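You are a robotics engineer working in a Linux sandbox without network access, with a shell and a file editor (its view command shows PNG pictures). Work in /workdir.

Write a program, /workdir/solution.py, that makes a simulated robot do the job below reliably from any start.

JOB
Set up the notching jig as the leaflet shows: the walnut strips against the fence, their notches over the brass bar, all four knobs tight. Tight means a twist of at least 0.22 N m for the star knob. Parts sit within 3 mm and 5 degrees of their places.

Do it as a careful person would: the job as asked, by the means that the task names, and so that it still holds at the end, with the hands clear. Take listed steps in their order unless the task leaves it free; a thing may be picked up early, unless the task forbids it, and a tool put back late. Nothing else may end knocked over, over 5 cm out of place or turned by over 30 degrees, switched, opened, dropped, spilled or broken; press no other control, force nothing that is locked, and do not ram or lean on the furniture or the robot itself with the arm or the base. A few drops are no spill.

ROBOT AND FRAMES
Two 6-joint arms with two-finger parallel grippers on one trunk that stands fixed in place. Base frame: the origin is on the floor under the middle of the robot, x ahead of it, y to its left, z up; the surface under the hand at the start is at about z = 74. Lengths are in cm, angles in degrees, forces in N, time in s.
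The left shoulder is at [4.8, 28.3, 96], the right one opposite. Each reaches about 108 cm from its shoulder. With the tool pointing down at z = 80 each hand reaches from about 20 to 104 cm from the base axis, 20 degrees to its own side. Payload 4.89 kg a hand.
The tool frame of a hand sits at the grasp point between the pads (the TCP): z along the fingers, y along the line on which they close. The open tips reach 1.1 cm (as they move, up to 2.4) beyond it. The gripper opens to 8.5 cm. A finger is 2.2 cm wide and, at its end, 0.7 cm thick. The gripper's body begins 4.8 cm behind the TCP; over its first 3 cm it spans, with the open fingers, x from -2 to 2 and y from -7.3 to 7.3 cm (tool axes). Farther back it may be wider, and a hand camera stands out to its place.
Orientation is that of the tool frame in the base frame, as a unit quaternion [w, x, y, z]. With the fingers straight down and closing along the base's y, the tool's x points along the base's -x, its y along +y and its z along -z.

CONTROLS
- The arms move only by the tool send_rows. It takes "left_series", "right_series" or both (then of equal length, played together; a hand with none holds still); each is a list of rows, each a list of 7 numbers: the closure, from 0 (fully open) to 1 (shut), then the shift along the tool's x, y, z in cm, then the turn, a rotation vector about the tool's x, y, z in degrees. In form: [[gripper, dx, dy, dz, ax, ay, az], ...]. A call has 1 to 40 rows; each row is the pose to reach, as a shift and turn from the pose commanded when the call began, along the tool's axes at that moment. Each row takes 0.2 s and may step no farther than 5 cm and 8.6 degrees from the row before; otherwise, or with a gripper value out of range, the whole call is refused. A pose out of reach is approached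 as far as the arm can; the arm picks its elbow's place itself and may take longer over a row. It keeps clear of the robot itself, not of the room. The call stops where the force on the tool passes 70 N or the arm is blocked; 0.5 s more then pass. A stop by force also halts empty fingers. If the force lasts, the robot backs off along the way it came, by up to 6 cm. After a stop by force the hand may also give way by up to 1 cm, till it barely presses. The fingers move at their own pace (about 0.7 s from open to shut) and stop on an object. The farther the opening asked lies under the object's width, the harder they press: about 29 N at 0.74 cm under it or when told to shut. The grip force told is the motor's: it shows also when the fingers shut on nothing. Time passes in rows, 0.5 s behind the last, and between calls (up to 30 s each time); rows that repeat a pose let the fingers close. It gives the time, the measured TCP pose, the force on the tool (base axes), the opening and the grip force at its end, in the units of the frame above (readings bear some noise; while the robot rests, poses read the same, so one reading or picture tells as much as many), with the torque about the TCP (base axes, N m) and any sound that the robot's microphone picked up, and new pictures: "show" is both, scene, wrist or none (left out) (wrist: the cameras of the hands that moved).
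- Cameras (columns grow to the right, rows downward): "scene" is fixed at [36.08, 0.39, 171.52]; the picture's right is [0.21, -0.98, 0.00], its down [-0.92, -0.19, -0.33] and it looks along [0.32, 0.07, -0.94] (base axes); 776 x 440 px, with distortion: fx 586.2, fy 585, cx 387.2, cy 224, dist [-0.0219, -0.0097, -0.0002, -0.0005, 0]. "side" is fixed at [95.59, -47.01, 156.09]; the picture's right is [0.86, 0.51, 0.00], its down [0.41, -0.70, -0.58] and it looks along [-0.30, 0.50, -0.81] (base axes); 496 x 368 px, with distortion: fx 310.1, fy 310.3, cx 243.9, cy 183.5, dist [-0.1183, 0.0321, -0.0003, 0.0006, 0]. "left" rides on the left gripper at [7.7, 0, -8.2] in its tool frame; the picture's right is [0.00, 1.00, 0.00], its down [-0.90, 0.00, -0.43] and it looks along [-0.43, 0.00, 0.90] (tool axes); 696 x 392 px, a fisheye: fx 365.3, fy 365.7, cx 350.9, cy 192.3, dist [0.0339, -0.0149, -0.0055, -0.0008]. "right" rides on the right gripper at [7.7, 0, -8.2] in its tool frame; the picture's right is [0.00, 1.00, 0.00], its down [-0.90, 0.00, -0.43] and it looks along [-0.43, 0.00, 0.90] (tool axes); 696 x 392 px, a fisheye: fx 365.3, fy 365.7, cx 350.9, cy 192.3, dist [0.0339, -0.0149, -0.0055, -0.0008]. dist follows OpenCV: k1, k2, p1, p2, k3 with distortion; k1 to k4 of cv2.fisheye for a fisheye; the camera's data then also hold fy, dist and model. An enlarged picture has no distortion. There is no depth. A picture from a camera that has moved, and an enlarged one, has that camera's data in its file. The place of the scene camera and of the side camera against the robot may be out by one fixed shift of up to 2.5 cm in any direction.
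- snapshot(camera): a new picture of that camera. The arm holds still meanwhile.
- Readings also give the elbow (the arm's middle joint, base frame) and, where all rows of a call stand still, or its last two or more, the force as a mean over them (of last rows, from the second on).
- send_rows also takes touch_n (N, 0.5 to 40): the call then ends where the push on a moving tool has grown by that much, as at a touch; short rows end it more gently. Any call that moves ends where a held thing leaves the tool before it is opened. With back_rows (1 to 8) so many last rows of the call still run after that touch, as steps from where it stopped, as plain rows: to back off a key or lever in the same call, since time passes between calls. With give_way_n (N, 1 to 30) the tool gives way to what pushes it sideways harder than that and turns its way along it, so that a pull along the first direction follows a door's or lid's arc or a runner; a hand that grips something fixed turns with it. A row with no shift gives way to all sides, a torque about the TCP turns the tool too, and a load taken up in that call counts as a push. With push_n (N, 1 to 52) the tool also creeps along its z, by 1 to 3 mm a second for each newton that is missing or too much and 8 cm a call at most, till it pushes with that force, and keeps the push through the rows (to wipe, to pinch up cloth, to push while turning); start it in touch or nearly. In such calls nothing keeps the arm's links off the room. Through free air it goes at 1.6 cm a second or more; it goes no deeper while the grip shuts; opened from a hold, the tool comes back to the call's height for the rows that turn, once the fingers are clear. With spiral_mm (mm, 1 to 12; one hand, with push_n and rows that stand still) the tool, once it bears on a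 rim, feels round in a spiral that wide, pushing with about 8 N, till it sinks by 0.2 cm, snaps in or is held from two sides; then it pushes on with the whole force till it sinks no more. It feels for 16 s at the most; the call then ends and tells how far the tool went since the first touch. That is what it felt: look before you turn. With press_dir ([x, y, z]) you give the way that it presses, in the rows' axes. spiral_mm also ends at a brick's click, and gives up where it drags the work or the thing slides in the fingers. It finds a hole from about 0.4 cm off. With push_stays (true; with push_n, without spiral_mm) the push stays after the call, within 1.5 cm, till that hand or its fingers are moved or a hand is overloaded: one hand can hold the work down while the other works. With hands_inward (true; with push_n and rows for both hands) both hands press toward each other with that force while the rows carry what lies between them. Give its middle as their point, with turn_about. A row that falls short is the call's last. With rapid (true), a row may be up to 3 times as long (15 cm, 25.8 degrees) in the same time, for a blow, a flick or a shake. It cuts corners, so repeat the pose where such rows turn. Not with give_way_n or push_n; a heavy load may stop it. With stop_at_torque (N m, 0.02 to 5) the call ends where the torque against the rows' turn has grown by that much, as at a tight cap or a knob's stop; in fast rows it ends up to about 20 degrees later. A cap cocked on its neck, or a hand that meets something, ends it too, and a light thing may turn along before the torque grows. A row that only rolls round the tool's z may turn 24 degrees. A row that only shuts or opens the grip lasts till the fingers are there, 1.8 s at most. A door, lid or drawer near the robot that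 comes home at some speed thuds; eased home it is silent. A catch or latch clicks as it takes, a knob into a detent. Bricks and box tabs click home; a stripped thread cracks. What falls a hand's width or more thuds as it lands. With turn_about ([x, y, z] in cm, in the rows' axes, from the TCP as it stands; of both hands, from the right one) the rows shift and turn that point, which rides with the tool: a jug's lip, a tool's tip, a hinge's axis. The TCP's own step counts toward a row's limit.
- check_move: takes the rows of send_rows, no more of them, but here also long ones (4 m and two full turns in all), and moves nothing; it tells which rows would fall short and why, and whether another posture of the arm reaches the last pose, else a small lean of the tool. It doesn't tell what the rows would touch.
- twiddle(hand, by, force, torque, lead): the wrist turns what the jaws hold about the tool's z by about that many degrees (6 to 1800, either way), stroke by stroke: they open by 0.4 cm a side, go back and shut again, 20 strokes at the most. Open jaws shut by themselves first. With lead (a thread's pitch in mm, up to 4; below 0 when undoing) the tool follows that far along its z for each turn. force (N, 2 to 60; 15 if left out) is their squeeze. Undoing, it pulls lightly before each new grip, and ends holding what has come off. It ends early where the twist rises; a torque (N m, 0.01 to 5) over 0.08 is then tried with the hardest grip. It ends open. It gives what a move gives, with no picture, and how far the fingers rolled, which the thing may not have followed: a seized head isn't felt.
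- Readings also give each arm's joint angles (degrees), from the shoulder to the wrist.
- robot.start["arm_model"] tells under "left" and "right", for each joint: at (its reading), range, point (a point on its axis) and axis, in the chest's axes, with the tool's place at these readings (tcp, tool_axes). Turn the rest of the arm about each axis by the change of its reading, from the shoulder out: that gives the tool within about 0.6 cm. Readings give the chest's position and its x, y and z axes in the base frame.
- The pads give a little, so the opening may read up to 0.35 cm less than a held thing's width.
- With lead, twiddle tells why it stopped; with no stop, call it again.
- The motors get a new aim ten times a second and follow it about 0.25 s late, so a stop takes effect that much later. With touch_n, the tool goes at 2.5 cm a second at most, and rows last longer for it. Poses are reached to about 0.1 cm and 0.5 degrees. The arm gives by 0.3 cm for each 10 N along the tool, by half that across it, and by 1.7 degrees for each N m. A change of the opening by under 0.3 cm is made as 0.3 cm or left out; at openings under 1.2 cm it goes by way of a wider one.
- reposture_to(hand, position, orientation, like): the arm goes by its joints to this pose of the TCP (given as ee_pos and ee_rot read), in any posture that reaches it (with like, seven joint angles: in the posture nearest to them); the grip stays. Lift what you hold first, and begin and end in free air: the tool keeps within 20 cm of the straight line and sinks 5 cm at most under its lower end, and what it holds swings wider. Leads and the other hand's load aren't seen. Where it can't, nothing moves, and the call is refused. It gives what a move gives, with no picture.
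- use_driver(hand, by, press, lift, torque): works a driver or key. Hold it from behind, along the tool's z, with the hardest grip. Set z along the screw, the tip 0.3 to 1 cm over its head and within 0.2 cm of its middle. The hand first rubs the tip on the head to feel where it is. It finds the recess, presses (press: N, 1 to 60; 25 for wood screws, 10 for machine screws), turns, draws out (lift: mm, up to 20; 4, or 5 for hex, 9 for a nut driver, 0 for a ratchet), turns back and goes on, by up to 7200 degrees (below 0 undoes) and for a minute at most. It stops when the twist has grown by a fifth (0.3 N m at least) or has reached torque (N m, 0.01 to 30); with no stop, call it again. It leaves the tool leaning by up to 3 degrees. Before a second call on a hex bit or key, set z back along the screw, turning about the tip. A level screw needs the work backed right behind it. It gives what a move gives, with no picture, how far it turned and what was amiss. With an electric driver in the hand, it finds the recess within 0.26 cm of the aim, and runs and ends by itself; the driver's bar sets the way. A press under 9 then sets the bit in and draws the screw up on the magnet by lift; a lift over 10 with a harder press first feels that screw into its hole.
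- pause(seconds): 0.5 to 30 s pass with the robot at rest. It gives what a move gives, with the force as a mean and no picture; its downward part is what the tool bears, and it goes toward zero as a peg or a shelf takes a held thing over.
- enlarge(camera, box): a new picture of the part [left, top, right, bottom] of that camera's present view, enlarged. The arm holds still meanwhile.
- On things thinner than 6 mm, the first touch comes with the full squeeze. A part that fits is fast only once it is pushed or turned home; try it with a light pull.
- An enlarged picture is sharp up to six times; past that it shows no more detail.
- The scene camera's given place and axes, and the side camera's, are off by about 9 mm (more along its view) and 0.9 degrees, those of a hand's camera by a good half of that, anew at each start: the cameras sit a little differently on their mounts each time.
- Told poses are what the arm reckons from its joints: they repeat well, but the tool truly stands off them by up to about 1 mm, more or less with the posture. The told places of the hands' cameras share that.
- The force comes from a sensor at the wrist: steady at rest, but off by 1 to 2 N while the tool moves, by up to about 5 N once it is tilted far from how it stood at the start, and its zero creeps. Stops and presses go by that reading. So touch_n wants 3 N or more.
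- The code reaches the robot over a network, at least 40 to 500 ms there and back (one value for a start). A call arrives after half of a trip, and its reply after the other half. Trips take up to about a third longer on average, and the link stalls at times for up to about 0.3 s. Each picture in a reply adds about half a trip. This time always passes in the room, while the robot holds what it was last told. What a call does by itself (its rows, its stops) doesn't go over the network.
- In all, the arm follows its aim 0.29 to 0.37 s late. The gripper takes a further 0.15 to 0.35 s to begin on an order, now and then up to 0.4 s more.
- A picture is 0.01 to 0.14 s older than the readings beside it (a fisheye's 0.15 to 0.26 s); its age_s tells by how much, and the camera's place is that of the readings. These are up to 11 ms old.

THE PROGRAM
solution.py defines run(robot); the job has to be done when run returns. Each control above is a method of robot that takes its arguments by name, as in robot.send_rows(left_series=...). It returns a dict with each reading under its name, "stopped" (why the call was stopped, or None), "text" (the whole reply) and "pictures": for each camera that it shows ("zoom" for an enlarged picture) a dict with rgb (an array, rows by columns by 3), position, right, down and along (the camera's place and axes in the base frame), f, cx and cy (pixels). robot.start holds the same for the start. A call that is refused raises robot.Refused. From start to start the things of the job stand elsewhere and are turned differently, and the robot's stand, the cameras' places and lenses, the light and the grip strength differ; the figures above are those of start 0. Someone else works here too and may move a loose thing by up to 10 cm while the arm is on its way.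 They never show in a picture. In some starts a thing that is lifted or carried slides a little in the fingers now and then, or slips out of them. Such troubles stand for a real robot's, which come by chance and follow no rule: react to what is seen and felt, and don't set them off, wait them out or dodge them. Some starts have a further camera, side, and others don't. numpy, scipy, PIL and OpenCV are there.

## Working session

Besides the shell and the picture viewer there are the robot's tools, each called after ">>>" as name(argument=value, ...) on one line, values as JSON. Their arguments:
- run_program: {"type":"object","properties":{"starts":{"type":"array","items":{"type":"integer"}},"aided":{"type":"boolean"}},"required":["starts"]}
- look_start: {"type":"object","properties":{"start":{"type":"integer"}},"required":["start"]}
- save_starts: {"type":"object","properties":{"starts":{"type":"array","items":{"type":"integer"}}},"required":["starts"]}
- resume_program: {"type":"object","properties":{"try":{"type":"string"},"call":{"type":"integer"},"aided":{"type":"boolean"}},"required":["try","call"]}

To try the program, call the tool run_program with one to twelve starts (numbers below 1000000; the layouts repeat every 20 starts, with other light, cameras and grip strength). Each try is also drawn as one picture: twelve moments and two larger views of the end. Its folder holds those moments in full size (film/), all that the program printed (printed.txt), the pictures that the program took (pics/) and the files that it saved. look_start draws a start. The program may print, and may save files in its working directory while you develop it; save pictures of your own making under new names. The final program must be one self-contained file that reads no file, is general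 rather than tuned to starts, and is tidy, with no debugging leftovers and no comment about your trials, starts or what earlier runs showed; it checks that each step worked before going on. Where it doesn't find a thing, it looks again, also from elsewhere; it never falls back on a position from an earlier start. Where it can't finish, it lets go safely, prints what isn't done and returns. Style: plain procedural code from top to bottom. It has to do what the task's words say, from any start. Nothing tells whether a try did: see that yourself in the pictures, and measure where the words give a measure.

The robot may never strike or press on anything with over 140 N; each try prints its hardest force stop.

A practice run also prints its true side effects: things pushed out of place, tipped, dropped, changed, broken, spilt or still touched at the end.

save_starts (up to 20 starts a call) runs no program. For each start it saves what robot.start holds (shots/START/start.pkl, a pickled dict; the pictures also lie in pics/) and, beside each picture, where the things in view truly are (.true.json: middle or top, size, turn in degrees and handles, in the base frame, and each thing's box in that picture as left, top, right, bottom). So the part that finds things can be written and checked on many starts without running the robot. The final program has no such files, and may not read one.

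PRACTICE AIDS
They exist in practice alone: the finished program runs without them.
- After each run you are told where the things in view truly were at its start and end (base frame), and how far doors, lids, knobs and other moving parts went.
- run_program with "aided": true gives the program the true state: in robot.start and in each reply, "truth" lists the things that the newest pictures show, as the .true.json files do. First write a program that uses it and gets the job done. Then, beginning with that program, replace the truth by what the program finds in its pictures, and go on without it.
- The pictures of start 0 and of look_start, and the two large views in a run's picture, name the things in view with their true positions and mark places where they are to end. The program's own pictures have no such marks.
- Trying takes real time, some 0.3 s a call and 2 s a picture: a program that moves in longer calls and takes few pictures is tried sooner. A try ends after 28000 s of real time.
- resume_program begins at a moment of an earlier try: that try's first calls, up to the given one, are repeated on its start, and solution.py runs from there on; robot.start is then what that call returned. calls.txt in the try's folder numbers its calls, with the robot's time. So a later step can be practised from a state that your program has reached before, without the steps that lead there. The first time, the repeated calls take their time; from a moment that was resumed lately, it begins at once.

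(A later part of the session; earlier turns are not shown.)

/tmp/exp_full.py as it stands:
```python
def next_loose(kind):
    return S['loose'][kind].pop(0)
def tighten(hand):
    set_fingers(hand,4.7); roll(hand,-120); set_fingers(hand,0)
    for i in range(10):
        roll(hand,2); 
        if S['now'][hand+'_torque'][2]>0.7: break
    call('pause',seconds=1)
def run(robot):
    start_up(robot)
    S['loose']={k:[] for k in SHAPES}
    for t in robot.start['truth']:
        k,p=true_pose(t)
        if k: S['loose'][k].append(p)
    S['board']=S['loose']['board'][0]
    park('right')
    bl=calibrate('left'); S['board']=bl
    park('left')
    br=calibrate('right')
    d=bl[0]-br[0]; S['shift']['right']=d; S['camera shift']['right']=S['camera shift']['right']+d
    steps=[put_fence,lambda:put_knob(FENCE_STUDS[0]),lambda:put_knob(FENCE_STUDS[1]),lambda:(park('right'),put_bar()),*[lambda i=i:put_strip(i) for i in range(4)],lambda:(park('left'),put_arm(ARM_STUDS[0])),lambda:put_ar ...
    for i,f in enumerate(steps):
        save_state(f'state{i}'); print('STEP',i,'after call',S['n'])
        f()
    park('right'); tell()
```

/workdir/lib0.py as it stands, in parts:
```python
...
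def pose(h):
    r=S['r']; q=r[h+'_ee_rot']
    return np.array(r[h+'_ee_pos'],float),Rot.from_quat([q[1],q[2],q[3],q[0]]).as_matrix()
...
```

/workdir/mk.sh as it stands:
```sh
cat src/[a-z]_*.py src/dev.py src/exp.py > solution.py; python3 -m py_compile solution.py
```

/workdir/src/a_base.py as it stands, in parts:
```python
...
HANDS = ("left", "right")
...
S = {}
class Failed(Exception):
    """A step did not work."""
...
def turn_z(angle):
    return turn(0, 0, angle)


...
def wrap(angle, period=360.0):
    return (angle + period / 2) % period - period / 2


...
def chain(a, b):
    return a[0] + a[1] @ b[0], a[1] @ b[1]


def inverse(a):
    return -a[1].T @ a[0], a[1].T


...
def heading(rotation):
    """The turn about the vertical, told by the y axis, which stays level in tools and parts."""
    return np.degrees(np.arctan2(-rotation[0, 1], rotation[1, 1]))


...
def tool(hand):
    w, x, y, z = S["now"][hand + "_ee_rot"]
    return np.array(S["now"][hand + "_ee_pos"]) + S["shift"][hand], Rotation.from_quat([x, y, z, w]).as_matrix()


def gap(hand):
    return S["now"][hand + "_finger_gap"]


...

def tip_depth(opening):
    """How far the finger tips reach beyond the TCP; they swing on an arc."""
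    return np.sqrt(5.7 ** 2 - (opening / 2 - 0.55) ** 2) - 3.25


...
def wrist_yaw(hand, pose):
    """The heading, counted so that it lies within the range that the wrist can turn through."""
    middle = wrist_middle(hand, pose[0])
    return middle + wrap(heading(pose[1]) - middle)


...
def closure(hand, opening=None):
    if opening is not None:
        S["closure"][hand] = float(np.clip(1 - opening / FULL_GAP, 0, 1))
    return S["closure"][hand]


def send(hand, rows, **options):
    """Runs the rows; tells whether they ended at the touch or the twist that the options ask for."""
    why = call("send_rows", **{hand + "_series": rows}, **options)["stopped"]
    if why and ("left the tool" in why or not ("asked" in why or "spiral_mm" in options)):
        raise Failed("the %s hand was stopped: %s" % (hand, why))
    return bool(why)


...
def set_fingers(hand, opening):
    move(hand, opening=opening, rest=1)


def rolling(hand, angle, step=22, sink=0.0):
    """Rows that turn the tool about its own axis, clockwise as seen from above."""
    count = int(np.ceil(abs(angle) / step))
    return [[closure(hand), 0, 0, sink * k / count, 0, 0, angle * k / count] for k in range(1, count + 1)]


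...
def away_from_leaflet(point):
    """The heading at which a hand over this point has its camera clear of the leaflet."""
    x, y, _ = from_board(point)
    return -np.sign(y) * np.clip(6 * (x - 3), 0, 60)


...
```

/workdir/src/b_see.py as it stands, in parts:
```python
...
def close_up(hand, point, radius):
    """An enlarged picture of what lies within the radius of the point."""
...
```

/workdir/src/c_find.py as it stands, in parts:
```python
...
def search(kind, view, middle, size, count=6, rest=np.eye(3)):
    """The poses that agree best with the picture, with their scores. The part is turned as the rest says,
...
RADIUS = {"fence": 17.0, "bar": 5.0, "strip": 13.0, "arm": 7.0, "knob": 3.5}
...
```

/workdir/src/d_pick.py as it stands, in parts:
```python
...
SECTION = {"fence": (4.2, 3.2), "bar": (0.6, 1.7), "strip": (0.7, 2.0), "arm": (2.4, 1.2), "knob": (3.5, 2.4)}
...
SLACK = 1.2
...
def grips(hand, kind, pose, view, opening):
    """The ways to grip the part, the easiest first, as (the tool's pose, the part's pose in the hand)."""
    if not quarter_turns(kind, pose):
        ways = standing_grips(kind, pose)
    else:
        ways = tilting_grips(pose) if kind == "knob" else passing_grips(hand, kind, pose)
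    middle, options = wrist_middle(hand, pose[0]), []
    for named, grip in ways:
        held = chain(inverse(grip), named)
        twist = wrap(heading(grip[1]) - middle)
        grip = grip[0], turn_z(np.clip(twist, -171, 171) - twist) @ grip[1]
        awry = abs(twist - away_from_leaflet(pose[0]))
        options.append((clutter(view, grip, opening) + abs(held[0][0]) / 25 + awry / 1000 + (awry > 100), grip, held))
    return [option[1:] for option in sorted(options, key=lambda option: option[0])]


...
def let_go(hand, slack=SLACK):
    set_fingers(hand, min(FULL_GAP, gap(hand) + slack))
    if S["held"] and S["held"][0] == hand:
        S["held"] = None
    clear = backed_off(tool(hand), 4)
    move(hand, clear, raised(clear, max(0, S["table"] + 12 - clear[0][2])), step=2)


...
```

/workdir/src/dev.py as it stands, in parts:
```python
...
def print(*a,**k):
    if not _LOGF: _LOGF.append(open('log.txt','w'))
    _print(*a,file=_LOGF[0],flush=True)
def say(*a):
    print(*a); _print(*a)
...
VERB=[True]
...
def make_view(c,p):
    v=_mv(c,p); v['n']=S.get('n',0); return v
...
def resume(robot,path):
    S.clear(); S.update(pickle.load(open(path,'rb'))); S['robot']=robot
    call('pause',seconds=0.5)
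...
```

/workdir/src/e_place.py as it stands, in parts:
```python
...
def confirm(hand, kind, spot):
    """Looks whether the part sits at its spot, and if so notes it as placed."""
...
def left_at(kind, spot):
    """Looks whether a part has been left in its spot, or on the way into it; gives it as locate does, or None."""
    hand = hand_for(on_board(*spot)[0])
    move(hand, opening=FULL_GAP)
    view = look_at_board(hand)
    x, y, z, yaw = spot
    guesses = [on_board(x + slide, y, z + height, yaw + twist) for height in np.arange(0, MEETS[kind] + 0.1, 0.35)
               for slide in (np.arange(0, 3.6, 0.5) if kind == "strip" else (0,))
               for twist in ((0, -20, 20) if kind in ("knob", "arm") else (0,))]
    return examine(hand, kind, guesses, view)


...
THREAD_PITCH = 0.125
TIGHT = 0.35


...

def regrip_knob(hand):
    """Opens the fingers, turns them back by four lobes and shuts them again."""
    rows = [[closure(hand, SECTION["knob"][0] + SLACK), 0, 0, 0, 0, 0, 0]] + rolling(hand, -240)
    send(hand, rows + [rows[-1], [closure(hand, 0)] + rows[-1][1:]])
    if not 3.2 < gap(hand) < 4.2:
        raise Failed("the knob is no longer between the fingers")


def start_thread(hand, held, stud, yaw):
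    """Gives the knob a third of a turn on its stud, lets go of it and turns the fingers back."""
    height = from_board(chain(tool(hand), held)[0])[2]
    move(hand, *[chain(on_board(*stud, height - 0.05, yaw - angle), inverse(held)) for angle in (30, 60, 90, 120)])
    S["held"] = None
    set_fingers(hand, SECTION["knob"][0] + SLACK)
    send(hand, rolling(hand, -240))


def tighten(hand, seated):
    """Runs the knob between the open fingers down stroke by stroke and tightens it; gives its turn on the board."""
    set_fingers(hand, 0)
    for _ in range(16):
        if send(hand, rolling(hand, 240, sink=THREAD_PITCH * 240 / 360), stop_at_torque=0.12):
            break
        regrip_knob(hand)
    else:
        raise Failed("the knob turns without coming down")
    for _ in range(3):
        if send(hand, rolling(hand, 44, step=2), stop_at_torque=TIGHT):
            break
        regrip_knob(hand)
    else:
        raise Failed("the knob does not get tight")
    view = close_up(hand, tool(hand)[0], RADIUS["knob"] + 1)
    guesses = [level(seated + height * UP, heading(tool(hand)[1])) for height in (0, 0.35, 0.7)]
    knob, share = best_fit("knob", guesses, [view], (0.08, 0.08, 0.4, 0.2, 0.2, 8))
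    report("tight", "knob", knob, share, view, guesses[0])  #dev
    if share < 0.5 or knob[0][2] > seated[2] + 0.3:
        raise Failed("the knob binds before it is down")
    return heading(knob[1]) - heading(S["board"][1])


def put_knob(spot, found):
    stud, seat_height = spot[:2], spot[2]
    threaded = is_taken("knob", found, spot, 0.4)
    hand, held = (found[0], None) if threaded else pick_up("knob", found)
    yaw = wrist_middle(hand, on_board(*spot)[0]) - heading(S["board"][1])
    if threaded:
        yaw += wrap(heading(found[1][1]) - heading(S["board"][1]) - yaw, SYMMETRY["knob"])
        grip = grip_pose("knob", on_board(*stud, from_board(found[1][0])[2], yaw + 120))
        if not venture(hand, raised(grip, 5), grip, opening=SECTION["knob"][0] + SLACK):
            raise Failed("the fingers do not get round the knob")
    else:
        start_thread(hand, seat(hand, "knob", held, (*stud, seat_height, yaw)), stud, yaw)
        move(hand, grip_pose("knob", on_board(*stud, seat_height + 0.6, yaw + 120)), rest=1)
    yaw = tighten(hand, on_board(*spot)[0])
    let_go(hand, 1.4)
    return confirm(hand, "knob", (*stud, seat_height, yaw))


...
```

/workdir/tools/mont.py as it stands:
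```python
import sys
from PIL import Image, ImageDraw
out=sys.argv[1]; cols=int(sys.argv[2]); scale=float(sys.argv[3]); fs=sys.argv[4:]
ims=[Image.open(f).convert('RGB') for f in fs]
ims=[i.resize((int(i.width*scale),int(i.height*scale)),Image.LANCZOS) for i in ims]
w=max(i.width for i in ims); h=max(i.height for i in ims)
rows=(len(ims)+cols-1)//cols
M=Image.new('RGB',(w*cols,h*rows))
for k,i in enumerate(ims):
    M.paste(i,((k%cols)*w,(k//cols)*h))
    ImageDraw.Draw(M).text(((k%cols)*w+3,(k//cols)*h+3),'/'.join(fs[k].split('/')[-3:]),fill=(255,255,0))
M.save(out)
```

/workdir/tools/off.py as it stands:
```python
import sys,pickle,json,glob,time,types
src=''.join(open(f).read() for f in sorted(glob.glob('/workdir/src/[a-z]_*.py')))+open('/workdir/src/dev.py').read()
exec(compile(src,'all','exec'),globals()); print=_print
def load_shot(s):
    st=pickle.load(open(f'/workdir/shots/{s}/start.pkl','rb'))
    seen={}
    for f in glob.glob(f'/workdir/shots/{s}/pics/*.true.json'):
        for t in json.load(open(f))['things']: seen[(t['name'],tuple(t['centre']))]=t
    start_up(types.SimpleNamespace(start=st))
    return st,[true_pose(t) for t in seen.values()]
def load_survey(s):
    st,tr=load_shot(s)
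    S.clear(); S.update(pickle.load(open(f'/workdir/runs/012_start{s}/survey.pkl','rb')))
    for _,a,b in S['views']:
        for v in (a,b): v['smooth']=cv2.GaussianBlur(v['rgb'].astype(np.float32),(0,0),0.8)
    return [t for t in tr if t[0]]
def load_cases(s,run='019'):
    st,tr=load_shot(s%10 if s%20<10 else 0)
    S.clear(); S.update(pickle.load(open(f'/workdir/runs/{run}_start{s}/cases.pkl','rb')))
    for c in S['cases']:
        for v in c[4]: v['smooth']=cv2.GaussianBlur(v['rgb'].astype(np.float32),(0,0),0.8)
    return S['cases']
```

```bash
cd /workdir; R=runs/025_start145; python3 tools/mont.py /tmp/m.png 3 0.85 $R/d170_look_bar.jpg $R/d179_held_bar.jpg $R/d187_held_bar.jpg $R/d195_check_bar.jpg $R/t*_right.jpg; ls $R/t*; grep -B12 -A3 -E '^Trouble' $R/log.txt | grep -v TRUE | cut -c1-220 | head -80
```

```text
runs/025_start145/t341_right.jpg
runs/025_start145/t342_scene.jpg
runs/025_start145/t460_right.jpg
runs/025_start145/t461_scene.jpg
runs/025_start145/t478_right.jpg
runs/025_start145/t479_scene.jpg
runs/025_start145/t496_right.jpg
runs/025_start145/t497_scene.jpg
  #331 827.0 send r  p[73.4  -0.22 86.03] y0.1 l0.3 F[ 0.6 -1.3 -0.8] T[0.18, 0.08, 0.0] g8.53/0.0 
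  #332 829.2 send r  p[74.41 -7.38 97.65] y0.1 l0.3 F[ 0.1 -0.9  0. ] T[0.13, 0.01, -0.01] g8.53/0.2 
board #333 board [75.46 -7.33 76.02] y0.03 t[-0. -0.] q=0.96 d=[ 0.01  0.05 -0.  ] y0.03 t[-0. -0.]  ERR[-0.04 -0.03  0.02] 0
check #333 arm [73.42 -0.15 79.22] y0.10 t[-0.01 -0.  ] q=0.90 d=[-0.04 -0.02 -0.01] y0.07 t[-0.01 -0.  ] 1.0 ERR[-0.01  0.05  0.01] 0
STEP 9 a hold-down arm after call 333 clock 829.2
seen arm [(0.67, [68.0, -33.0]), (0.45, [57.0, 18.0])]
  #334 832.4 send r  p[ 68.85 -33.06  98.4 ] y-0.1 l10.0 F[ 0.2 -1.2  0.5] T[0.19, 0.05, -0.03] g8.53/0.1 
  #336 839.6 send r {'touch_n': 8} p[ 68.67 -33.22  87.23] y-50.1 l0.4 F[ 0.2 -1.5 -0.1] T[0.21, 0.03, 0.0] g8.53/0.1 
  #338 843.7 send r {'touch_n': 8} p[ 68.85 -32.66  87.31] y49.9 l0.3 F[-0.1 -0.9  0.3] T[0.14, -0.02, -0.01] g8.53/0.1 
look #339 arm [ 68.36 -32.95  77.19] y0.46 t[0.05 0.37] q=0.92  [1.   0.05] ERR[-0.04 -0.05 -0.01] 0
  #340 849.8 send r {'touch_n': 8} p[ 69.64 -32.96  82.6 ] y0.7 l0.3 F[ 0.3 -0.7  0.2] T[0.08, 0.05, 0.01] g3.56/0.0 
still #341 arm [ 68.36 -32.95  77.19] y0.46 t[0.05 0.37] q=0.00   ERR[-1.55  7.54  0.71] 4
Trouble: the arm is no longer where it was seen.
--
  #449 1148.0 send r  p[ 73.43 -14.57  82.89] y131.3 l0.3 F[-2.1 -3.3  1.3] T[0.18, 0.04, 0.01] g3.44/26.4 
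  #450 1151.1 send r {'stop_at_torque': 0.12} p[ 73.39 -14.49  82.8 ] y-109.1 l0.0 F[-3.4  0.4  0.3] T[0.52, -0.3, 0.02] g3.44/26.9 
  #451 1156.8 send r  p[ 73.4  -14.57  82.82] y131.3 l0.3 F[-0.8 -0.7  0.1] T[0.14, -0.13, 0.0] g3.49/27.0 
  #452 1159.9 send r {'stop_at_torque': 0.12} p[ 73.4  -14.51  82.75] y-109.0 l0.2 F[-1.2 -2.   0.5] T[0.44, -0.19, 0.03] g3.49/26.9 
  #453 1164.9 send r  p[ 73.41 -14.56  82.78] y131.3 l0.3 F[-0.3 -0.9  0.6] T[0.14, -0.01, -0.02] g3.49/26.7 
  #454 1168.7 send r {'stop_at_torque': 0.12} p[ 73.39 -14.52  82.7 ] y-108.8 l0.2 F[-1.  -1.8  0. ] T[0.43, -0.18, 0.02] g3.49/26.3 
  #455 1174.5 send r  p[ 73.38 -14.53  82.7 ] y131.2 l0.3 F[-0.8 -1.4  0.5] T[0.21, -0.14, -0.02] g3.44/26.4 
  #456 1178.3 send r {'stop_at_torque': 0.12} p[ 73.37 -14.55  82.6 ] y-108.7 l0.1 F[-1.9 -1.8  0.9] T[0.42, -0.32, 0.05] g3.44/26.4 
  #457 1183.2 send r  p[ 73.37 -14.55  82.62] y131.2 l0.3 F[-1.2 -1.8  1.2] T[0.27, -0.13, -0.01] g3.44/26.6 
  #458 1185.8 send r {'stop_at_torque': 0.12} p[ 73.37 -14.56  82.58] y27.1 l0.3 F[-0.5 -1.6  0.6] T[0.21, -0.02, -0.08] g3.44/27.1 stopped in row 6 (right hand): the torque grew by the amount asked; the commanded pose i
  #459 1191.1 send r {'stop_at_torque': 0.35} p[ 73.36 -14.56  82.57] y-14.8 l0.3 F[ 0.1 -2.3 -0.5] T[0.33, 0.0, 0.07] g3.44/26.7 
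  #460 1194.7 send r  p[ 73.35 -14.47  82.57] y-172.9 l0.2 F[-0.5 -1.2  0.8] T[0.19, -0.07, -0.02] g4.68/0.0 right hand out of reach, approached as far as the arm can: row 11 (row 11: joint 6 at its end (1 is at the shou
Trouble: the knob is no longer between the fingers.
--
  #466 1205.4 send r  p[ 50.   -46.03 104.09] y-0.0 l0.2 F[-0.9 -2.   0. ] T[0.28, -0.1, -0.01] g5.88/0.1 
  #467 1206.9 send r  p[ 50.   -46.04 104.1 ] y-0.0 l0.2 F[-1.  -1.7  0. ] T[0.25, -0.11, -0.01] g8.48/0.1 
  #468 1210.5 send r  p[74.39 -7.31 97.56] y-0.1 l0.1 F[-0.9 -1.1  0.4] T[0.15, -0.12, -0.02] g8.48/0.0 
board #469 board [75.4  -7.32 76.02] y-0.07 t[ 0. -0.] q=0.97 d=[-0.01  0.03 -0.  ] y-0.18 t[ 0. -0.]  ERR[-0.   -0.02  0.02] -0
  #470 1216.7 send r {'touch_n': 8} p[ 74.26 -15.61  90.11] y-49.9 l0.3 F[-1.  -0.7 -0.4] T[0.1, -0.11, -0.02] g4.68/0.0 
  #472 1220.8 send r {'touch_n': 8} p[ 74.24 -13.4   90.03] y50.2 l0.3 F[-0.5 -1.6  0.2] T[0.26, -0.05, -0.02] g4.68/0.1 
look #473 knob [ 73.38 -14.55  81.7 ] y-15.07 t[0.42 0.36] q=0.94  [1.   0.42] ERR[-0.02 -0.05  0.  ] -0
  #474 1228.5 send r {'touch_n': 8} p[ 73.3  -14.57  82.56] y104.8 l0.2 F[-0.3 -0.8  0.1] T[0.13, -0.01, -0.01] g4.68/0.1 
  #475 1230.9 send r  p[ 73.33 -14.56  82.58] y104.8 l0.3 F[1.4 0.  0.5] T[0.09, -0.1, -0.01] g3.44/26.5 
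  #476 1232.3 send r {'stop_at_torque': 0.12} p[ 73.32 -14.55  82.57] y60.7 l0.2 F[ 0.1 -1.   0.6] T[0.18, 0.0, -0.13] g3.44/26.2 stopped in row 3 (right hand): the torque grew by the amount asked; the commanded pose is 
  #477 1238.0 send r {'stop_at_torque': 0.35} p[ 73.32 -14.55  82.55] y18.2 l0.3 F[-0.5 -1.3  0.1] T[0.2, -0.08, 0.08] g3.44/26.8 
  #478 1241.0 send r  p[ 73.37 -14.45  82.54] y-173.0 l0.3 F[-0.4 -1.5  0.4] T[0.23, -0.03, 0.0] g4.68/0.1 right hand out of reach, approached as far as the arm can: row 9 (row 9: joint 6 at its end (1 is at the shoulder
Trouble: the knob is no longer between the fingers.
--
  #484 1251.5 send r  p[ 50.   -46.02 104.  ] y-0.0 l0.2 F[-0.2 -1.4  0.2] T[0.22, -0.01, -0.02] g5.88/0.1 
  #485 1253.0 send r  p[ 50.01 -46.03 104.02] y-0.1 l0.2 F[-0.6 -1.1  0.4] T[0.17, -0.08, -0.02] g8.48/0.1 
  #486 1256.6 send r  p[74.31 -7.28 97.52] y-0.1 l0.4 F[-0.4 -1.6  0.9] T[0.22, -0.06, -0.02] g8.48/0.1 
board #487 board [75.4  -7.35 76.02] y-0.12 t[ 0. -0.] q=0.89 d=[ 0.   -0.03  0.  ] y-0.06 t[0. 0.]  ERR[ 0.   -0.05  0.02] -0
  #488 1262.8 send r {'touch_n': 8} p[ 74.23 -15.53  90.01] y-49.8 l0.4 F[-1.3 -1.4  0.5] T[0.2, -0.16, -0.02] g4.68/0.1 
  #490 1266.9 send r {'touch_n': 8} p[ 74.22 -13.52  90.09] y49.9 l0.1 F[ 0.1 -0.7  0.5] T[0.09, 0.0, -0.01] g4.68/0.0 
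look #491 knob [ 73.36 -14.54  81.67] y-41.63 t[-0.28  0.38] q=0.91  [ 0.99 -0.28] ERR[-0.04 -0.04  0.07] 0
  #492 1275.4 send r {'touch_n': 8} p[ 73.43 -14.56  82.58] y138.4 l0.1 F[-0.5 -1.5  0.5] T[0.21, -0.07, -0.01] g4.68/0.1 
  #493 1277.0 send r  p[ 73.39 -14.6   82.59] y138.4 l0.0 F[-2.2 -3.1  1.3] T[0.14, -0.02, 0.01] g3.44/26.9 
  #494 1278.2 send r {'stop_at_torque': 0.12} p[ 73.37 -14.59  82.59] y117.5 l0.0 F[-0.9 -1.7  1.2] T[0.2, -0.03, -0.08] g3.44/26.9 stopped in row 3 (right hand): the torque grew by the amount asked; the commanded pose i
  #495 1283.5 send r {'stop_at_torque': 0.35} p[ 73.34 -14.6   82.57] y76.9 l0.0 F[-1.2 -1.9  0.1] T[0.28, -0.14, 0.07] g3.44/26.8 
  #496 1286.1 send r  p[ 73.41 -14.46  82.58] y-172.8 l0.2 F[-0.3 -2.5  0.2] T[0.35, -0.04, -0.03] g4.68/0.0 right hand out of reach, approached as far as the arm can: row 7 (row 7: joint 6 at its end (1 is at the should
Trouble: the knob is no longer between the fingers.
```

View /tmp/m.png

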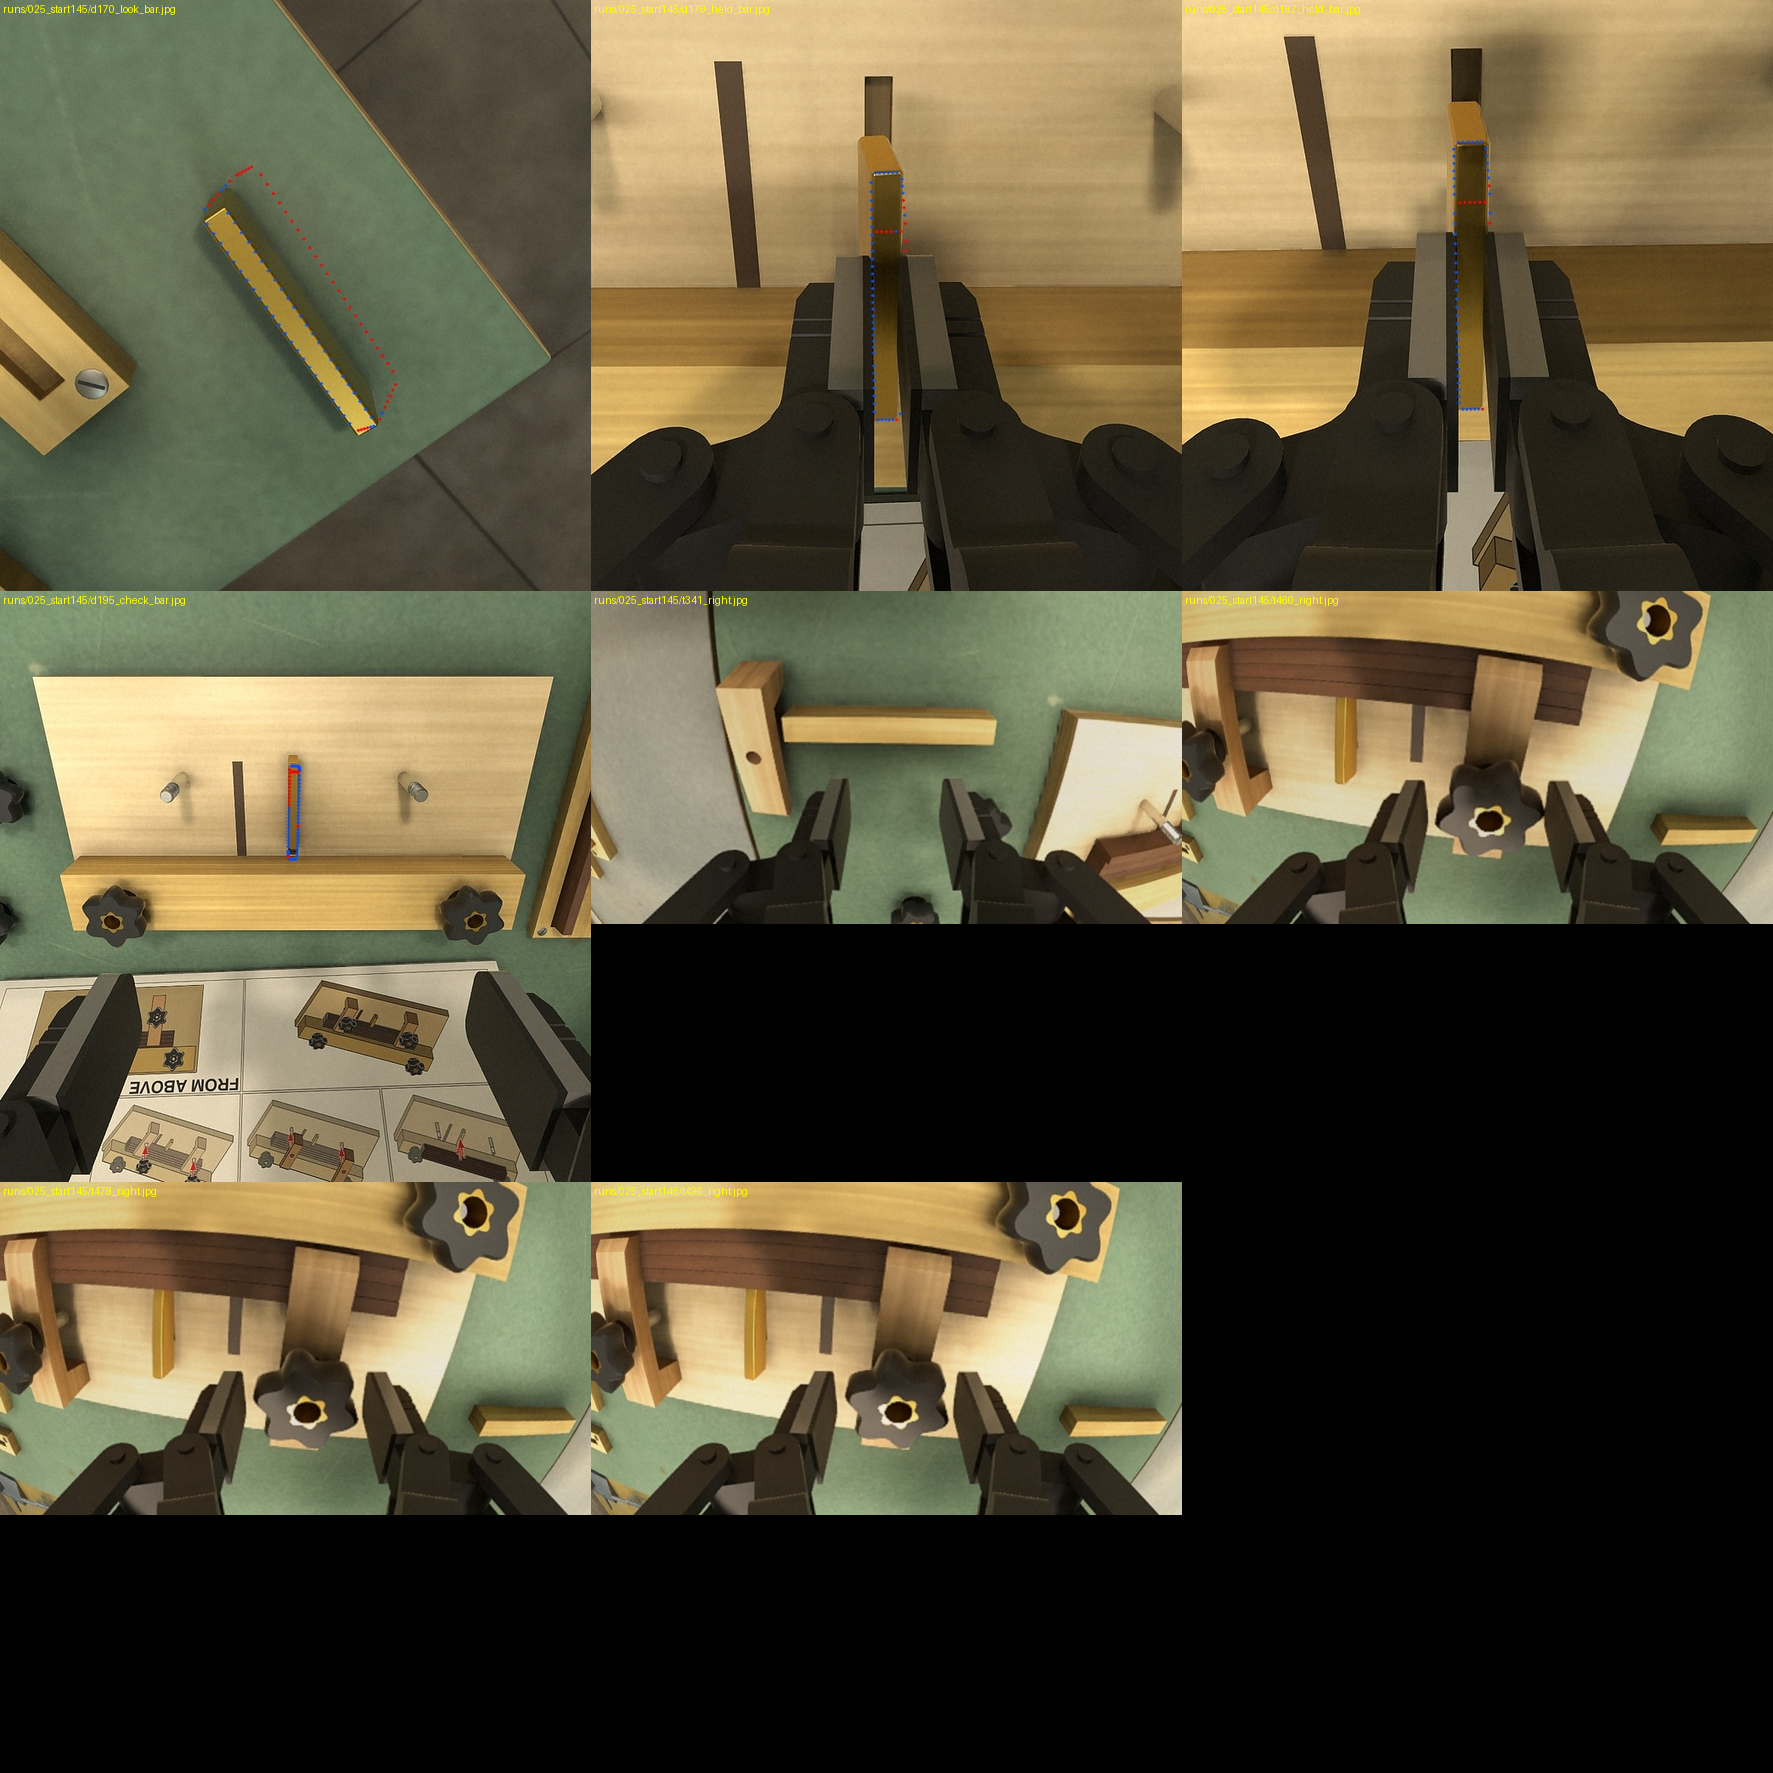

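```bash
cd /workdir; python3 - <<'F'
import re,glob
for f in sorted(glob.glob('runs/025_*/log.txt')+glob.glob('runs/021_start4/log.txt')):
    out=[];last=None;n=0
    for l in open(f):
        m=re.search(r" y(\S+) l\S+ F\[.*\] T\[(\S+), (\S+), (\S+)\] g([\d.]+)",l)
        if not m: continue
        y=float(m.group(1)); tz=float(m.group(4))
        if "'stop_at_torque': 0.12" in l:
            n+=1
            if 'stopped' in l: out.append(f"| n{n} {(last-y)%360:.0f}° T{tz}"); n=0
        if "'stop_at_torque': 0.35" in l: out.append(f"+{(last-y)%360:.0f}° T{tz} g{m.group(5)}{'' if 'stopped' in l else ' NOSTOP'}")
        last=y
    print(f[5:18],' '.join(out))
F
grep -ih -E 'crack|thud|click|sound' runs/025_*/log.txt | cut -c1-250 | head; grep -B14 -A2 '^Trouble' runs/025_start45/log.txt | cut -c1-200
```

```text
021_start4/lo | n9 124° T-0.19 +4° T-0.29 g3.45 | n9 120° T-0.08 +9° T-0.28 g3.45 | n9 127° T-0.15 +11° T-0.21 g3.45 | n9 126° T-0.16 +15° T-0.05 g3.45
025_start102/ | n9 124° T-0.24 +3° T-0.19 g3.45 | n9 125° T-0.26 +2° T-0.08 g3.45 | n9 127° T-0.2 +11° T-0.28 g3.45 | n9 125° T-0.16 +13° T-0.26 g3.45
025_start124/ | n9 128° T-0.29 +360° T-0.33 g3.45 | n9 129° T-0.26 +0° T-0.36 g3.45 | n9 130° T-0.09 +10° T-0.29 g3.45 | n9 130° T-0.15 +11° T-0.22 g3.45
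025_start145/ | n9 127° T-0.33 +1° T-0.35 g3.44 | n9 130° T-0.35 +360° T-0.39 g3.44 | n9 41° T-0.14 +28° T-0.04 g3.44 | n8 104° T-0.08 +42° T0.07 g3.44 NOSTOP | n1 44° T-0.13 +42° T0.08 g3.44 NOSTOP | n1 21° T-0.08 +41° T0.07 g3.44 NOSTOP | n1 46° T-0.15 +20° T0.05 g3.49
025_start40/l | n9 129° T-0.35 +1° T-0.37 g3.43 | n9 131° T-0.35 +0° T-0.39 g3.43 | n9 122° T-0.09 +17° T-0.14 g3.43 | n9 126° T-0.15 +15° T-0.2 g3.43
025_start43/l | n9 118° T-0.15 +8° T0.01 g3.44 | n9 129° T-0.29 +0° T-0.18 g3.44 | n9 122° T-0.17 +15° T-0.28 g3.44 | n9 131° T-0.2 +10° T-0.2 g3.44
025_start45/l | n9 122° T-0.19 +5° T-0.26 g3.44 | n9 240° T0.05 +11° T-0.16 g3.44 | n9 119° T-0.05 +20° T-0.26 g3.44 | n9 123° T-0.14 +18° T-0.2 g3.47
  #162 418.2 send r  p[74.02 -7.35 97.6 ] y-0.1 l0.1 F[ 0.4 -0.3  0.2] T[0.05, 0.04, -0.01] g8.51/0.1 
board #163 board [75.03 -7.33 76.  ] y-1.27 t[-0. -0.] q=0.99 d=[-0.07  0.01 -0.  ] y-0.33 t[-0. -0.]  ERR[ 0.03 -0.03 -0.  ] -0
check #163 knob [ 80.39 -18.64  81.6 ] y-123.45 t[-0.01  0.  ] q=0.91 d=[-0.01 -0.01 -0.  ] y0.66 t[-0.01  0.  ] 0.83 ERR[-0.01  0.06 -0.  ] 1
STEP 3 the brass bar after call 163 clock 418.2
seen bar [(0.62, [52.0, 24.0]), (0.34, [57.0, 18.0]), (0.32, [76.0, -7.0])]
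  #164 421.7 send r  p[ 49.93 -45.95 104.01] y-0.1 l0.3 F[ 0.1  0.5 -0.5] T[-0.06, 0.03, 0.02] g8.51/0.1 
  #165 424.0 send l  p[52.47 23.59 97.39] y0.0 l10.0 F[-1.1 -0.4 -0.7] T[0.08, -0.13, -0.01] g8.51/0.0 
  #167 430.9 send l {'touch_n': 8} p[52.76 23.01 85.01] y-50.1 l0.3 F[-0.3 -0.6  0. ] T[0.1, -0.02, 0.02] g8.51/0.0 
  #169 434.7 send l {'touch_n': 8} p[52.87 24.25 85.04] y49.9 l0.3 F[-0.3 -0.4 -0.4] T[0.04, -0.02, 0.02] g8.51/0.0 
look #170 bar [52.26 23.61 75.68] y83.88 t[26.91 -0.52] q=0.84  [ 0.98 26.91] ERR[-0.04  0.01  0.03] -0
  #171 439.4 send l {'touch_n': 8} p[51.49 23.67 81.33] y83.7 l0.6 F[-0.8 -0.2  0.4] T[0.03, -0.09, 0.02] g3.37/0.1 
still #172 bar [52.26 23.61 75.68] y83.88 t[26.91 -0.52] q=0.76   ERR[-0.04  0.01  0.03] -0
  #173 442.2 send l {'touch_n': 4} p[51.46 23.68 77.54] y83.7 l0.6 F[-0.5 -0.5  0. ] T[0.07, -0.02, 0.02] g3.37/0.2 
  #174 443.9 send l  p[51.46 23.68 77.54] y83.7 l0.6 F[-0.4 -0.4 -0.2] T[0.05, -0.01, 0.02] g0.0/35.3 
Trouble: the fingers missed the bar.
   TRUE notching boa [75.0, -7.3, 77.3] -91.0 
   TRUE pine fence [80.6, -7.5, 77.6] 89.0 
```

```bash
cd /workdir; grep -n "stop_at_torque" runs/025_start102/log.txt | sed -n 7,10p | cut -c1-150; sed -n 104,112p runs/025_start102/calls.txt | cut -c1-150; grep -n "stop_at_torque" runs/025_start102/log.txt | sed -n 27,30p | cut -c1-150
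cat > src/exp.py <<'F'
def run(robot):
    resume(robot,'/workdir/runs/025_start102/state1.pkl'); h='right'; S['closure'][h]=1.0; VERB[0]=False
    def tz(): return S['now'][h+'_torque'][2]
    def step(a):
        r=rolling(h,a,step=6); send(h,r+r[-1:]*2); return f"{heading(tool(h)[1]):.1f}:{tz():.2f}/{gap(h):.2f}"
    say('start',heading(tool(h)[1]),tz())
    say([step(25) for _ in range(3)])
    out=[]
    for _ in range(30):
        out.append(step(3))
        if abs(tz())>0.55: break
    say(*out)
    say('back',*[step(-2) for _ in range(14)])
    out=[]
    for _ in range(30):
        out.append(step(2))
        if abs(tz())>0.4: break
    say('again',*out)
    set_fingers(h,4.7); say('open',tz(),heading(tool(h)[1]))
F
sh mk.sh
```

```text
98:  #106 246.0 send r {'stop_at_torque': 0.12} p[71.06 -1.12 82.62] y-98.0 l0.2 F[ 0.5 -0.3  0.6] T[0.04, 0.1, 0.04] g3.47/40.0 
100:  #108 254.4 send r {'stop_at_torque': 0.12} p[71.05 -1.17 82.51] y-97.9 l0.2 F[ 0.3 -0.1  1.4] T[-0.03, 0.09, 0.04] g3.47/40.2 
102:  #110 262.1 send r {'stop_at_torque': 0.12} p[71.01 -1.13 82.48] y18.5 l0.0 F[2.1 0.2 0.3] T[-0.26, 0.46, -0.24] g3.45/39.9 stopped in row 8 (rig
103:  #111 263.4 send r {'stop_at_torque': 0.35} p[71.   -1.15 82.47] y15.5 l0.0 F[1.1 0.5 0.2] T[-0.54, -0.02, -0.19] g3.45/40.2 stopped in row 3 (ri
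104 237.3 s send_rows
105 242.0 s send_rows
106 246.0 s send_rows
107 251.1 s send_rows
108 254.4 s send_rows
109 259.7 s send_rows
110 262.1 s send_rows
111 263.4 s send_rows
112 263.5 s enlarge
394:  #375 901.9 send r {'stop_at_torque': 0.12} p[63.38 -5.16 82.63] y-98.8 l0.0 F[-0.1  2.4  3.2] T[0.01, 0.11, 0.01] g3.47/40.1 
396:  #377 910.9 send r {'stop_at_torque': 0.12} p[63.39 -5.15 82.52] y-98.9 l0.1 F[-0.6  3.2  0.8] T[-0.06, 0.06, 0.03] g3.47/39.5 
398:  #379 918.7 send r {'stop_at_torque': 0.12} p[63.32 -5.26 82.47] y14.7 l0.2 F[ 2.4 -2.7  0.3] T[0.17, 0.6, -0.2] g3.47/39.9 stopped in row 8 (rig
399:  #380 922.5 send r {'stop_at_torque': 0.35} p[63.29 -5.26 82.45] y3.3 l0.3 F[ 0.6 -1.4  0.5] T[0.18, 0.12, -0.28] g3.45/39.7 stopped in row 8 (ri
```

>>> resume_program(try="025_start102", call=109, aided=true)

```text
start 102: the program ran to its end; ended at 327 s after 50 calls; force stops 0; side effects: none; picture: runs/026_start102/film.png
truly, at the start (base frame, cm): notching board middle [65.5, -12.2, 77.3], turned -90.0 degrees; pine fence middle [50.6, -15.4, 75.6], turned -81.0 degrees; brass index bar middle [41.3, 7.6, 74.8], turned -130.0 degrees; walnut strip middle [64.5, 19.2, 75.7], turned 0.0 degrees; walnut strip middle [64.5, 15.6, 75.7], turned 0.0 degrees; walnut strip middle [64.5, 12.0, 75.7], turned 0.0 degrees; walnut strip middle [64.5, 8.4, 75.7], turned 0.0 degrees; hold-down arm middle [57.6, -41.0, 75.6], turned -38.0 degrees; hold-down arm middle [48.8, -37.2, 74.8], turned -28.0 degrees; star knob middle [68.5, -37.9, 75.2], turned -96.0 degrees; star knob middle [66.6, -44.8, 75.2], turned 99.0 degrees; star knob middle [72.3, -32.2, 75.2], turned 83.0 degrees; star knob middle [82.8, -40.1, 75.2], turned 144.0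 degrees; corner peg middle [65.7, -68.0, 76.2], turned -90.0 degrees; leaflet middle [87.8, -11.0, 87.3], turned -91.0 degrees; corner peg middle [61.2, -68.0, 76.2], turned -90.0 degrees
truly, at the end (base frame, cm): notching board middle [65.6, -12.4, 77.3], turned -89.0 degrees; pine fence middle [71.2, -12.3, 77.6], turned -89.0 degrees; brass index bar middle [41.3, 7.6, 74.8], turned -130.0 degrees; walnut strip middle [64.5, 19.2, 75.7], turned 0.0 degrees; walnut strip middle [64.5, 15.6, 75.7], turned 0.0 degrees; walnut strip middle [64.5, 12.0, 75.7], turned 0.0 degrees; walnut strip middle [64.5, 8.4, 75.7], turned 0.0 degrees; hold-down arm middle [57.6, -41.0, 75.6], turned -38.0 degrees; hold-down arm middle [48.8, -37.2, 74.8], turned -28.0 degrees; star knob middle [68.5, -37.9, 75.2], turned -96.0 degrees; star knob middle [66.6, -44.8, 75.2], turned 99.0 degrees; star knob middle [71.1, -1.1, 80.4], turned 104.0 degrees; star knob middle [82.8, -40.1, 75.2], turned 144.0 degrees; leaflet middle [87.8, -11.0, 87.3], turned -91.0 degrees
start 142.187878005567 0.0
['117.0:-0.01/3.47', '91.9:-0.01/3.47', '67.2:0.00/3.47']
64.0:0.04/3.47 61.1:0.02/3.47 58.0:0.02/3.47 55.3:0.03/3.47 52.2:0.01/3.47 49.0:0.03/3.47 46.3:0.03/3.45 43.2:0.00/3.45 40.2:0.02/3.45 37.0:0.04/3.45 34.1:0.02/3.45 31.0:0.07/3.45 28.1:0.06/3.45 25.2:0.13/3.45 22.3:0.19/3.45 19.2:-0.05/3.45 16.4:0.01/3.45 13.8:0.18/3.47 10.4:0.33/3.47 7.7:0.56/3.47
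back 8.6:-0.34/3.47 10.7:-0.21/3.45 12.9:-0.13/3.45 14.6:-0.29/3.45 16.8:-0.11/3.45 18.9:0.00/3.45 20.7:-0.10/3.45 23.1:0.09/3.45 25.1:0.01/3.45 27.2:0.07/3.45 29.0:-0.08/3.45 31.0:0.06/3.45 33.2:-0.06/3.45 34.9:-0.02/3.45
again 33.2:-0.01/3.45 31.0:0.05/3.45 29.3:-0.01/3.45 27.2:0.01/3.45 25.2:0.01/3.45 23.2:0.02/3.45 21.3:0.20/3.45 19.5:0.12/3.45 17.6:0.01/3.47 15.5:0.16/3.47 13.6:0.41/3.47
open 0.01 12.970883169042038
```

```bash
cd /workdir; cp src/exp_full.py.txt src/exp.py; python3 - <<'F'
p='src/e_place.py'; s=open(p).read()
a=s.index('def regrip_knob'); b=s.index('def start_thread')
s=s[:a]+'''def regrip_knob(hand, angle):
    """Opens the fingers, turns them back by about this angle, in whole lobes, and shuts them again."""
    rows = [[closure(hand, SECTION["knob"][0] + SLACK), 0, 0, 0, 0, 0, 0]] + rolling(hand, wrap(angle, 60) - angle)
    send(hand, rows + [rows[-1], [closure(hand, 0)] + rows[-1][1:]])
    if not 3.2 < gap(hand) < 4.2:
        raise Failed("the knob is no longer between the fingers")


'''+s[b:]
a=s.index('def tighten'); b=s.index('    view = close_up(hand, tool(hand)[0], RADIUS["knob"] + 1)')
s=s[:a]+'''def twist_home(hand, zero):
    """Turns on in small steps until the twist, read at rest, shows that the knob is tight; tells whether it does."""
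    for _ in range(20):
        send(hand, rolling(hand, 2))
        if twist(hand) - zero > TIGHT:
            return True
    return False


def tighten(hand, seated):
    """Runs the knob between the open fingers down stroke by stroke and tightens it; gives its turn on the board."""
    start, zero = wrist_yaw(hand, tool(hand)), twist(hand)
    set_fingers(hand, 0)
    for _ in range(20):
        if start - wrist_yaw(hand, tool(hand)) > STROKE - 40:
            regrip_knob(hand, start - wrist_yaw(hand, tool(hand)))
        angle = STROKE - (start - wrist_yaw(hand, tool(hand)))
        stiff = send(hand, rolling(hand, angle, 12, THREAD_PITCH * angle / 360), stop_at_torque=0.12)
        if stiff and twist_home(hand, zero):
            break
    else:
        raise Failed("the knob does not get tight")
    set_fingers(hand, SECTION["knob"][0] + SLACK)
'''+s[b:]
s=s.replace('''TIGHT = 0.35
''','''STROKE = 240
TIGHT = 0.3
''')
s=s.replace('''    send(hand, rolling(hand, -240))
''','''    send(hand, rolling(hand, -STROKE))
''')
s=s.replace('''    let_go(hand, 1.4)
    return confirm(hand, "knob"''','''    let_go(hand, 0)
    return confirm(hand, "knob"''')
s=s.replace('''for twist in ((0, -20, 20) if''','''for swing in ((0, -20, 20) if''').replace('z + height, yaw + twist)','z + height, yaw + swing)')
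open(p,'w').write(s)
p='src/a_base.py'; s=open(p).read()
s=s.replace('''def tip_depth(opening):''','''def twist(hand):
    """The torque (N m) against a clockwise turn of the tool, as seen from above."""
    return S["now"][hand + "_torque"][2]


def tip_depth(opening):''')
open(p,'w').write(s)
p='src/d_pick.py'; s=open(p).read()
s=s.replace('''        twist = wrap(heading(grip[1]) - middle)
        grip = grip[0], turn_z(np.clip(twist, -171, 171) - twist) @ grip[1]
        awry = abs(twist - away_from_leaflet(pose[0]))''','''        swing = wrap(heading(grip[1]) - middle)
        grip = grip[0], turn_z(np.clip(swing, -171, 171) - swing) @ grip[1]
        awry = abs(swing - away_from_leaflet(pose[0]))''')
open(p,'w').write(s)
p='tools/off.py'; s=open(p).read()
s=s.replace("survey.pkl','rb')))\n","survey.pkl','rb'))); S['gain']={h:np.ones(3) for h in HANDS}\n")
s=s.replace("cases.pkl','rb')))\n","cases.pkl','rb'))); S['gain']=pickle.load(open('/tmp/gains.pkl','rb')).get(f'{run}_start{s}',S.get('gain'))\n")
s=s.replace("for v in c[4]: v['smooth']=cv2.GaussianBlur(v['rgb'].astype(np.float32),(0,0),0.8)","for v in c[4]: v['smooth']=cv2.GaussianBlur(np.float32(v['rgb']*S['gain'][v['camera']]),(0,0),0.8)")
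s+='''
def load_pic(d,name,hand):
    from PIL import Image
    pic=json.load(open(f'{d}/pics/{name}.json')); pic['rgb']=np.array(Image.open(f'{d}/pics/{name}.png').convert('RGB'))
    v=make_view(hand,pic); t=chain(v['told'],inverse(S['mount'][hand])); t=(t[0]+S['camera shift'][hand],t[1])
    v['tool']=t; v['blocks']=[(t,lo,hi) for _,lo,hi in v['blocks']]; v['n']=name
    return v
def load_run(d,state):
    S.clear(); S.update(pickle.load(open(f'{d}/{state}.pkl','rb'))); S.setdefault('gain',{h:np.ones(3) for h in HANDS})
'''
open(p,'w').write(s)
F
grep -n "twist" src/[a-z]_*.py | cut -c1-140; for s in 145 45; do ls runs/025_start$s/pics/*.png | sed 's/.*\///' | sed -n 46,58p | tr '\n' ' '; echo; done; head -c 600 runs/025_start145/pics/045_left.json
```

```text
src/a_base.py:117:def twist(hand):
src/a_base.py:160:    """Runs the rows; tells whether they ended at the touch or the twist that the options ask for."""
src/e_place.py:175:def twist_home(hand, zero):
src/e_place.py:176:    """Turns on in small steps until the twist, read at rest, shows that the knob is tight; tells whether it does."""
src/e_place.py:179:        if twist(hand) - zero > TIGHT:
src/e_place.py:186:    start, zero = wrist_yaw(hand, tool(hand)), twist(hand)
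src/e_place.py:193:        if stiff and twist_home(hand, zero):
163_right.png 164_zoom.png 195_zoom.png 200_zoom.png 203_left.png 206_zoom.png 208_zoom.png 210_zoom.png 216_left.png 217_zoom.png 224_zoom.png 226_zoom.png 235_zoom.png 
162_right.png 163_zoom.png 193_zoom.png 199_zoom.png 202_left.png 204_zoom.png 206_zoom.png 208_zoom.png 212_left.png 213_scene.png 219_zoom.png 221_zoom.png 223_zoom.png 
{"position": [69.8, 18.77, 107.41], "right": [-0.004, 1.0, -0.0019], "down": [0.9645, 0.0044, 0.264], "along": [0.264, -0.0008, -0.9645], "f": 365.3, "cx": 350.9, "cy": 192.3, "fy": 365.7, "dist": [0.0339, -0.0149, -0.0055, -0.0008], "model": "fisheye", "age_s": 0.221}
```

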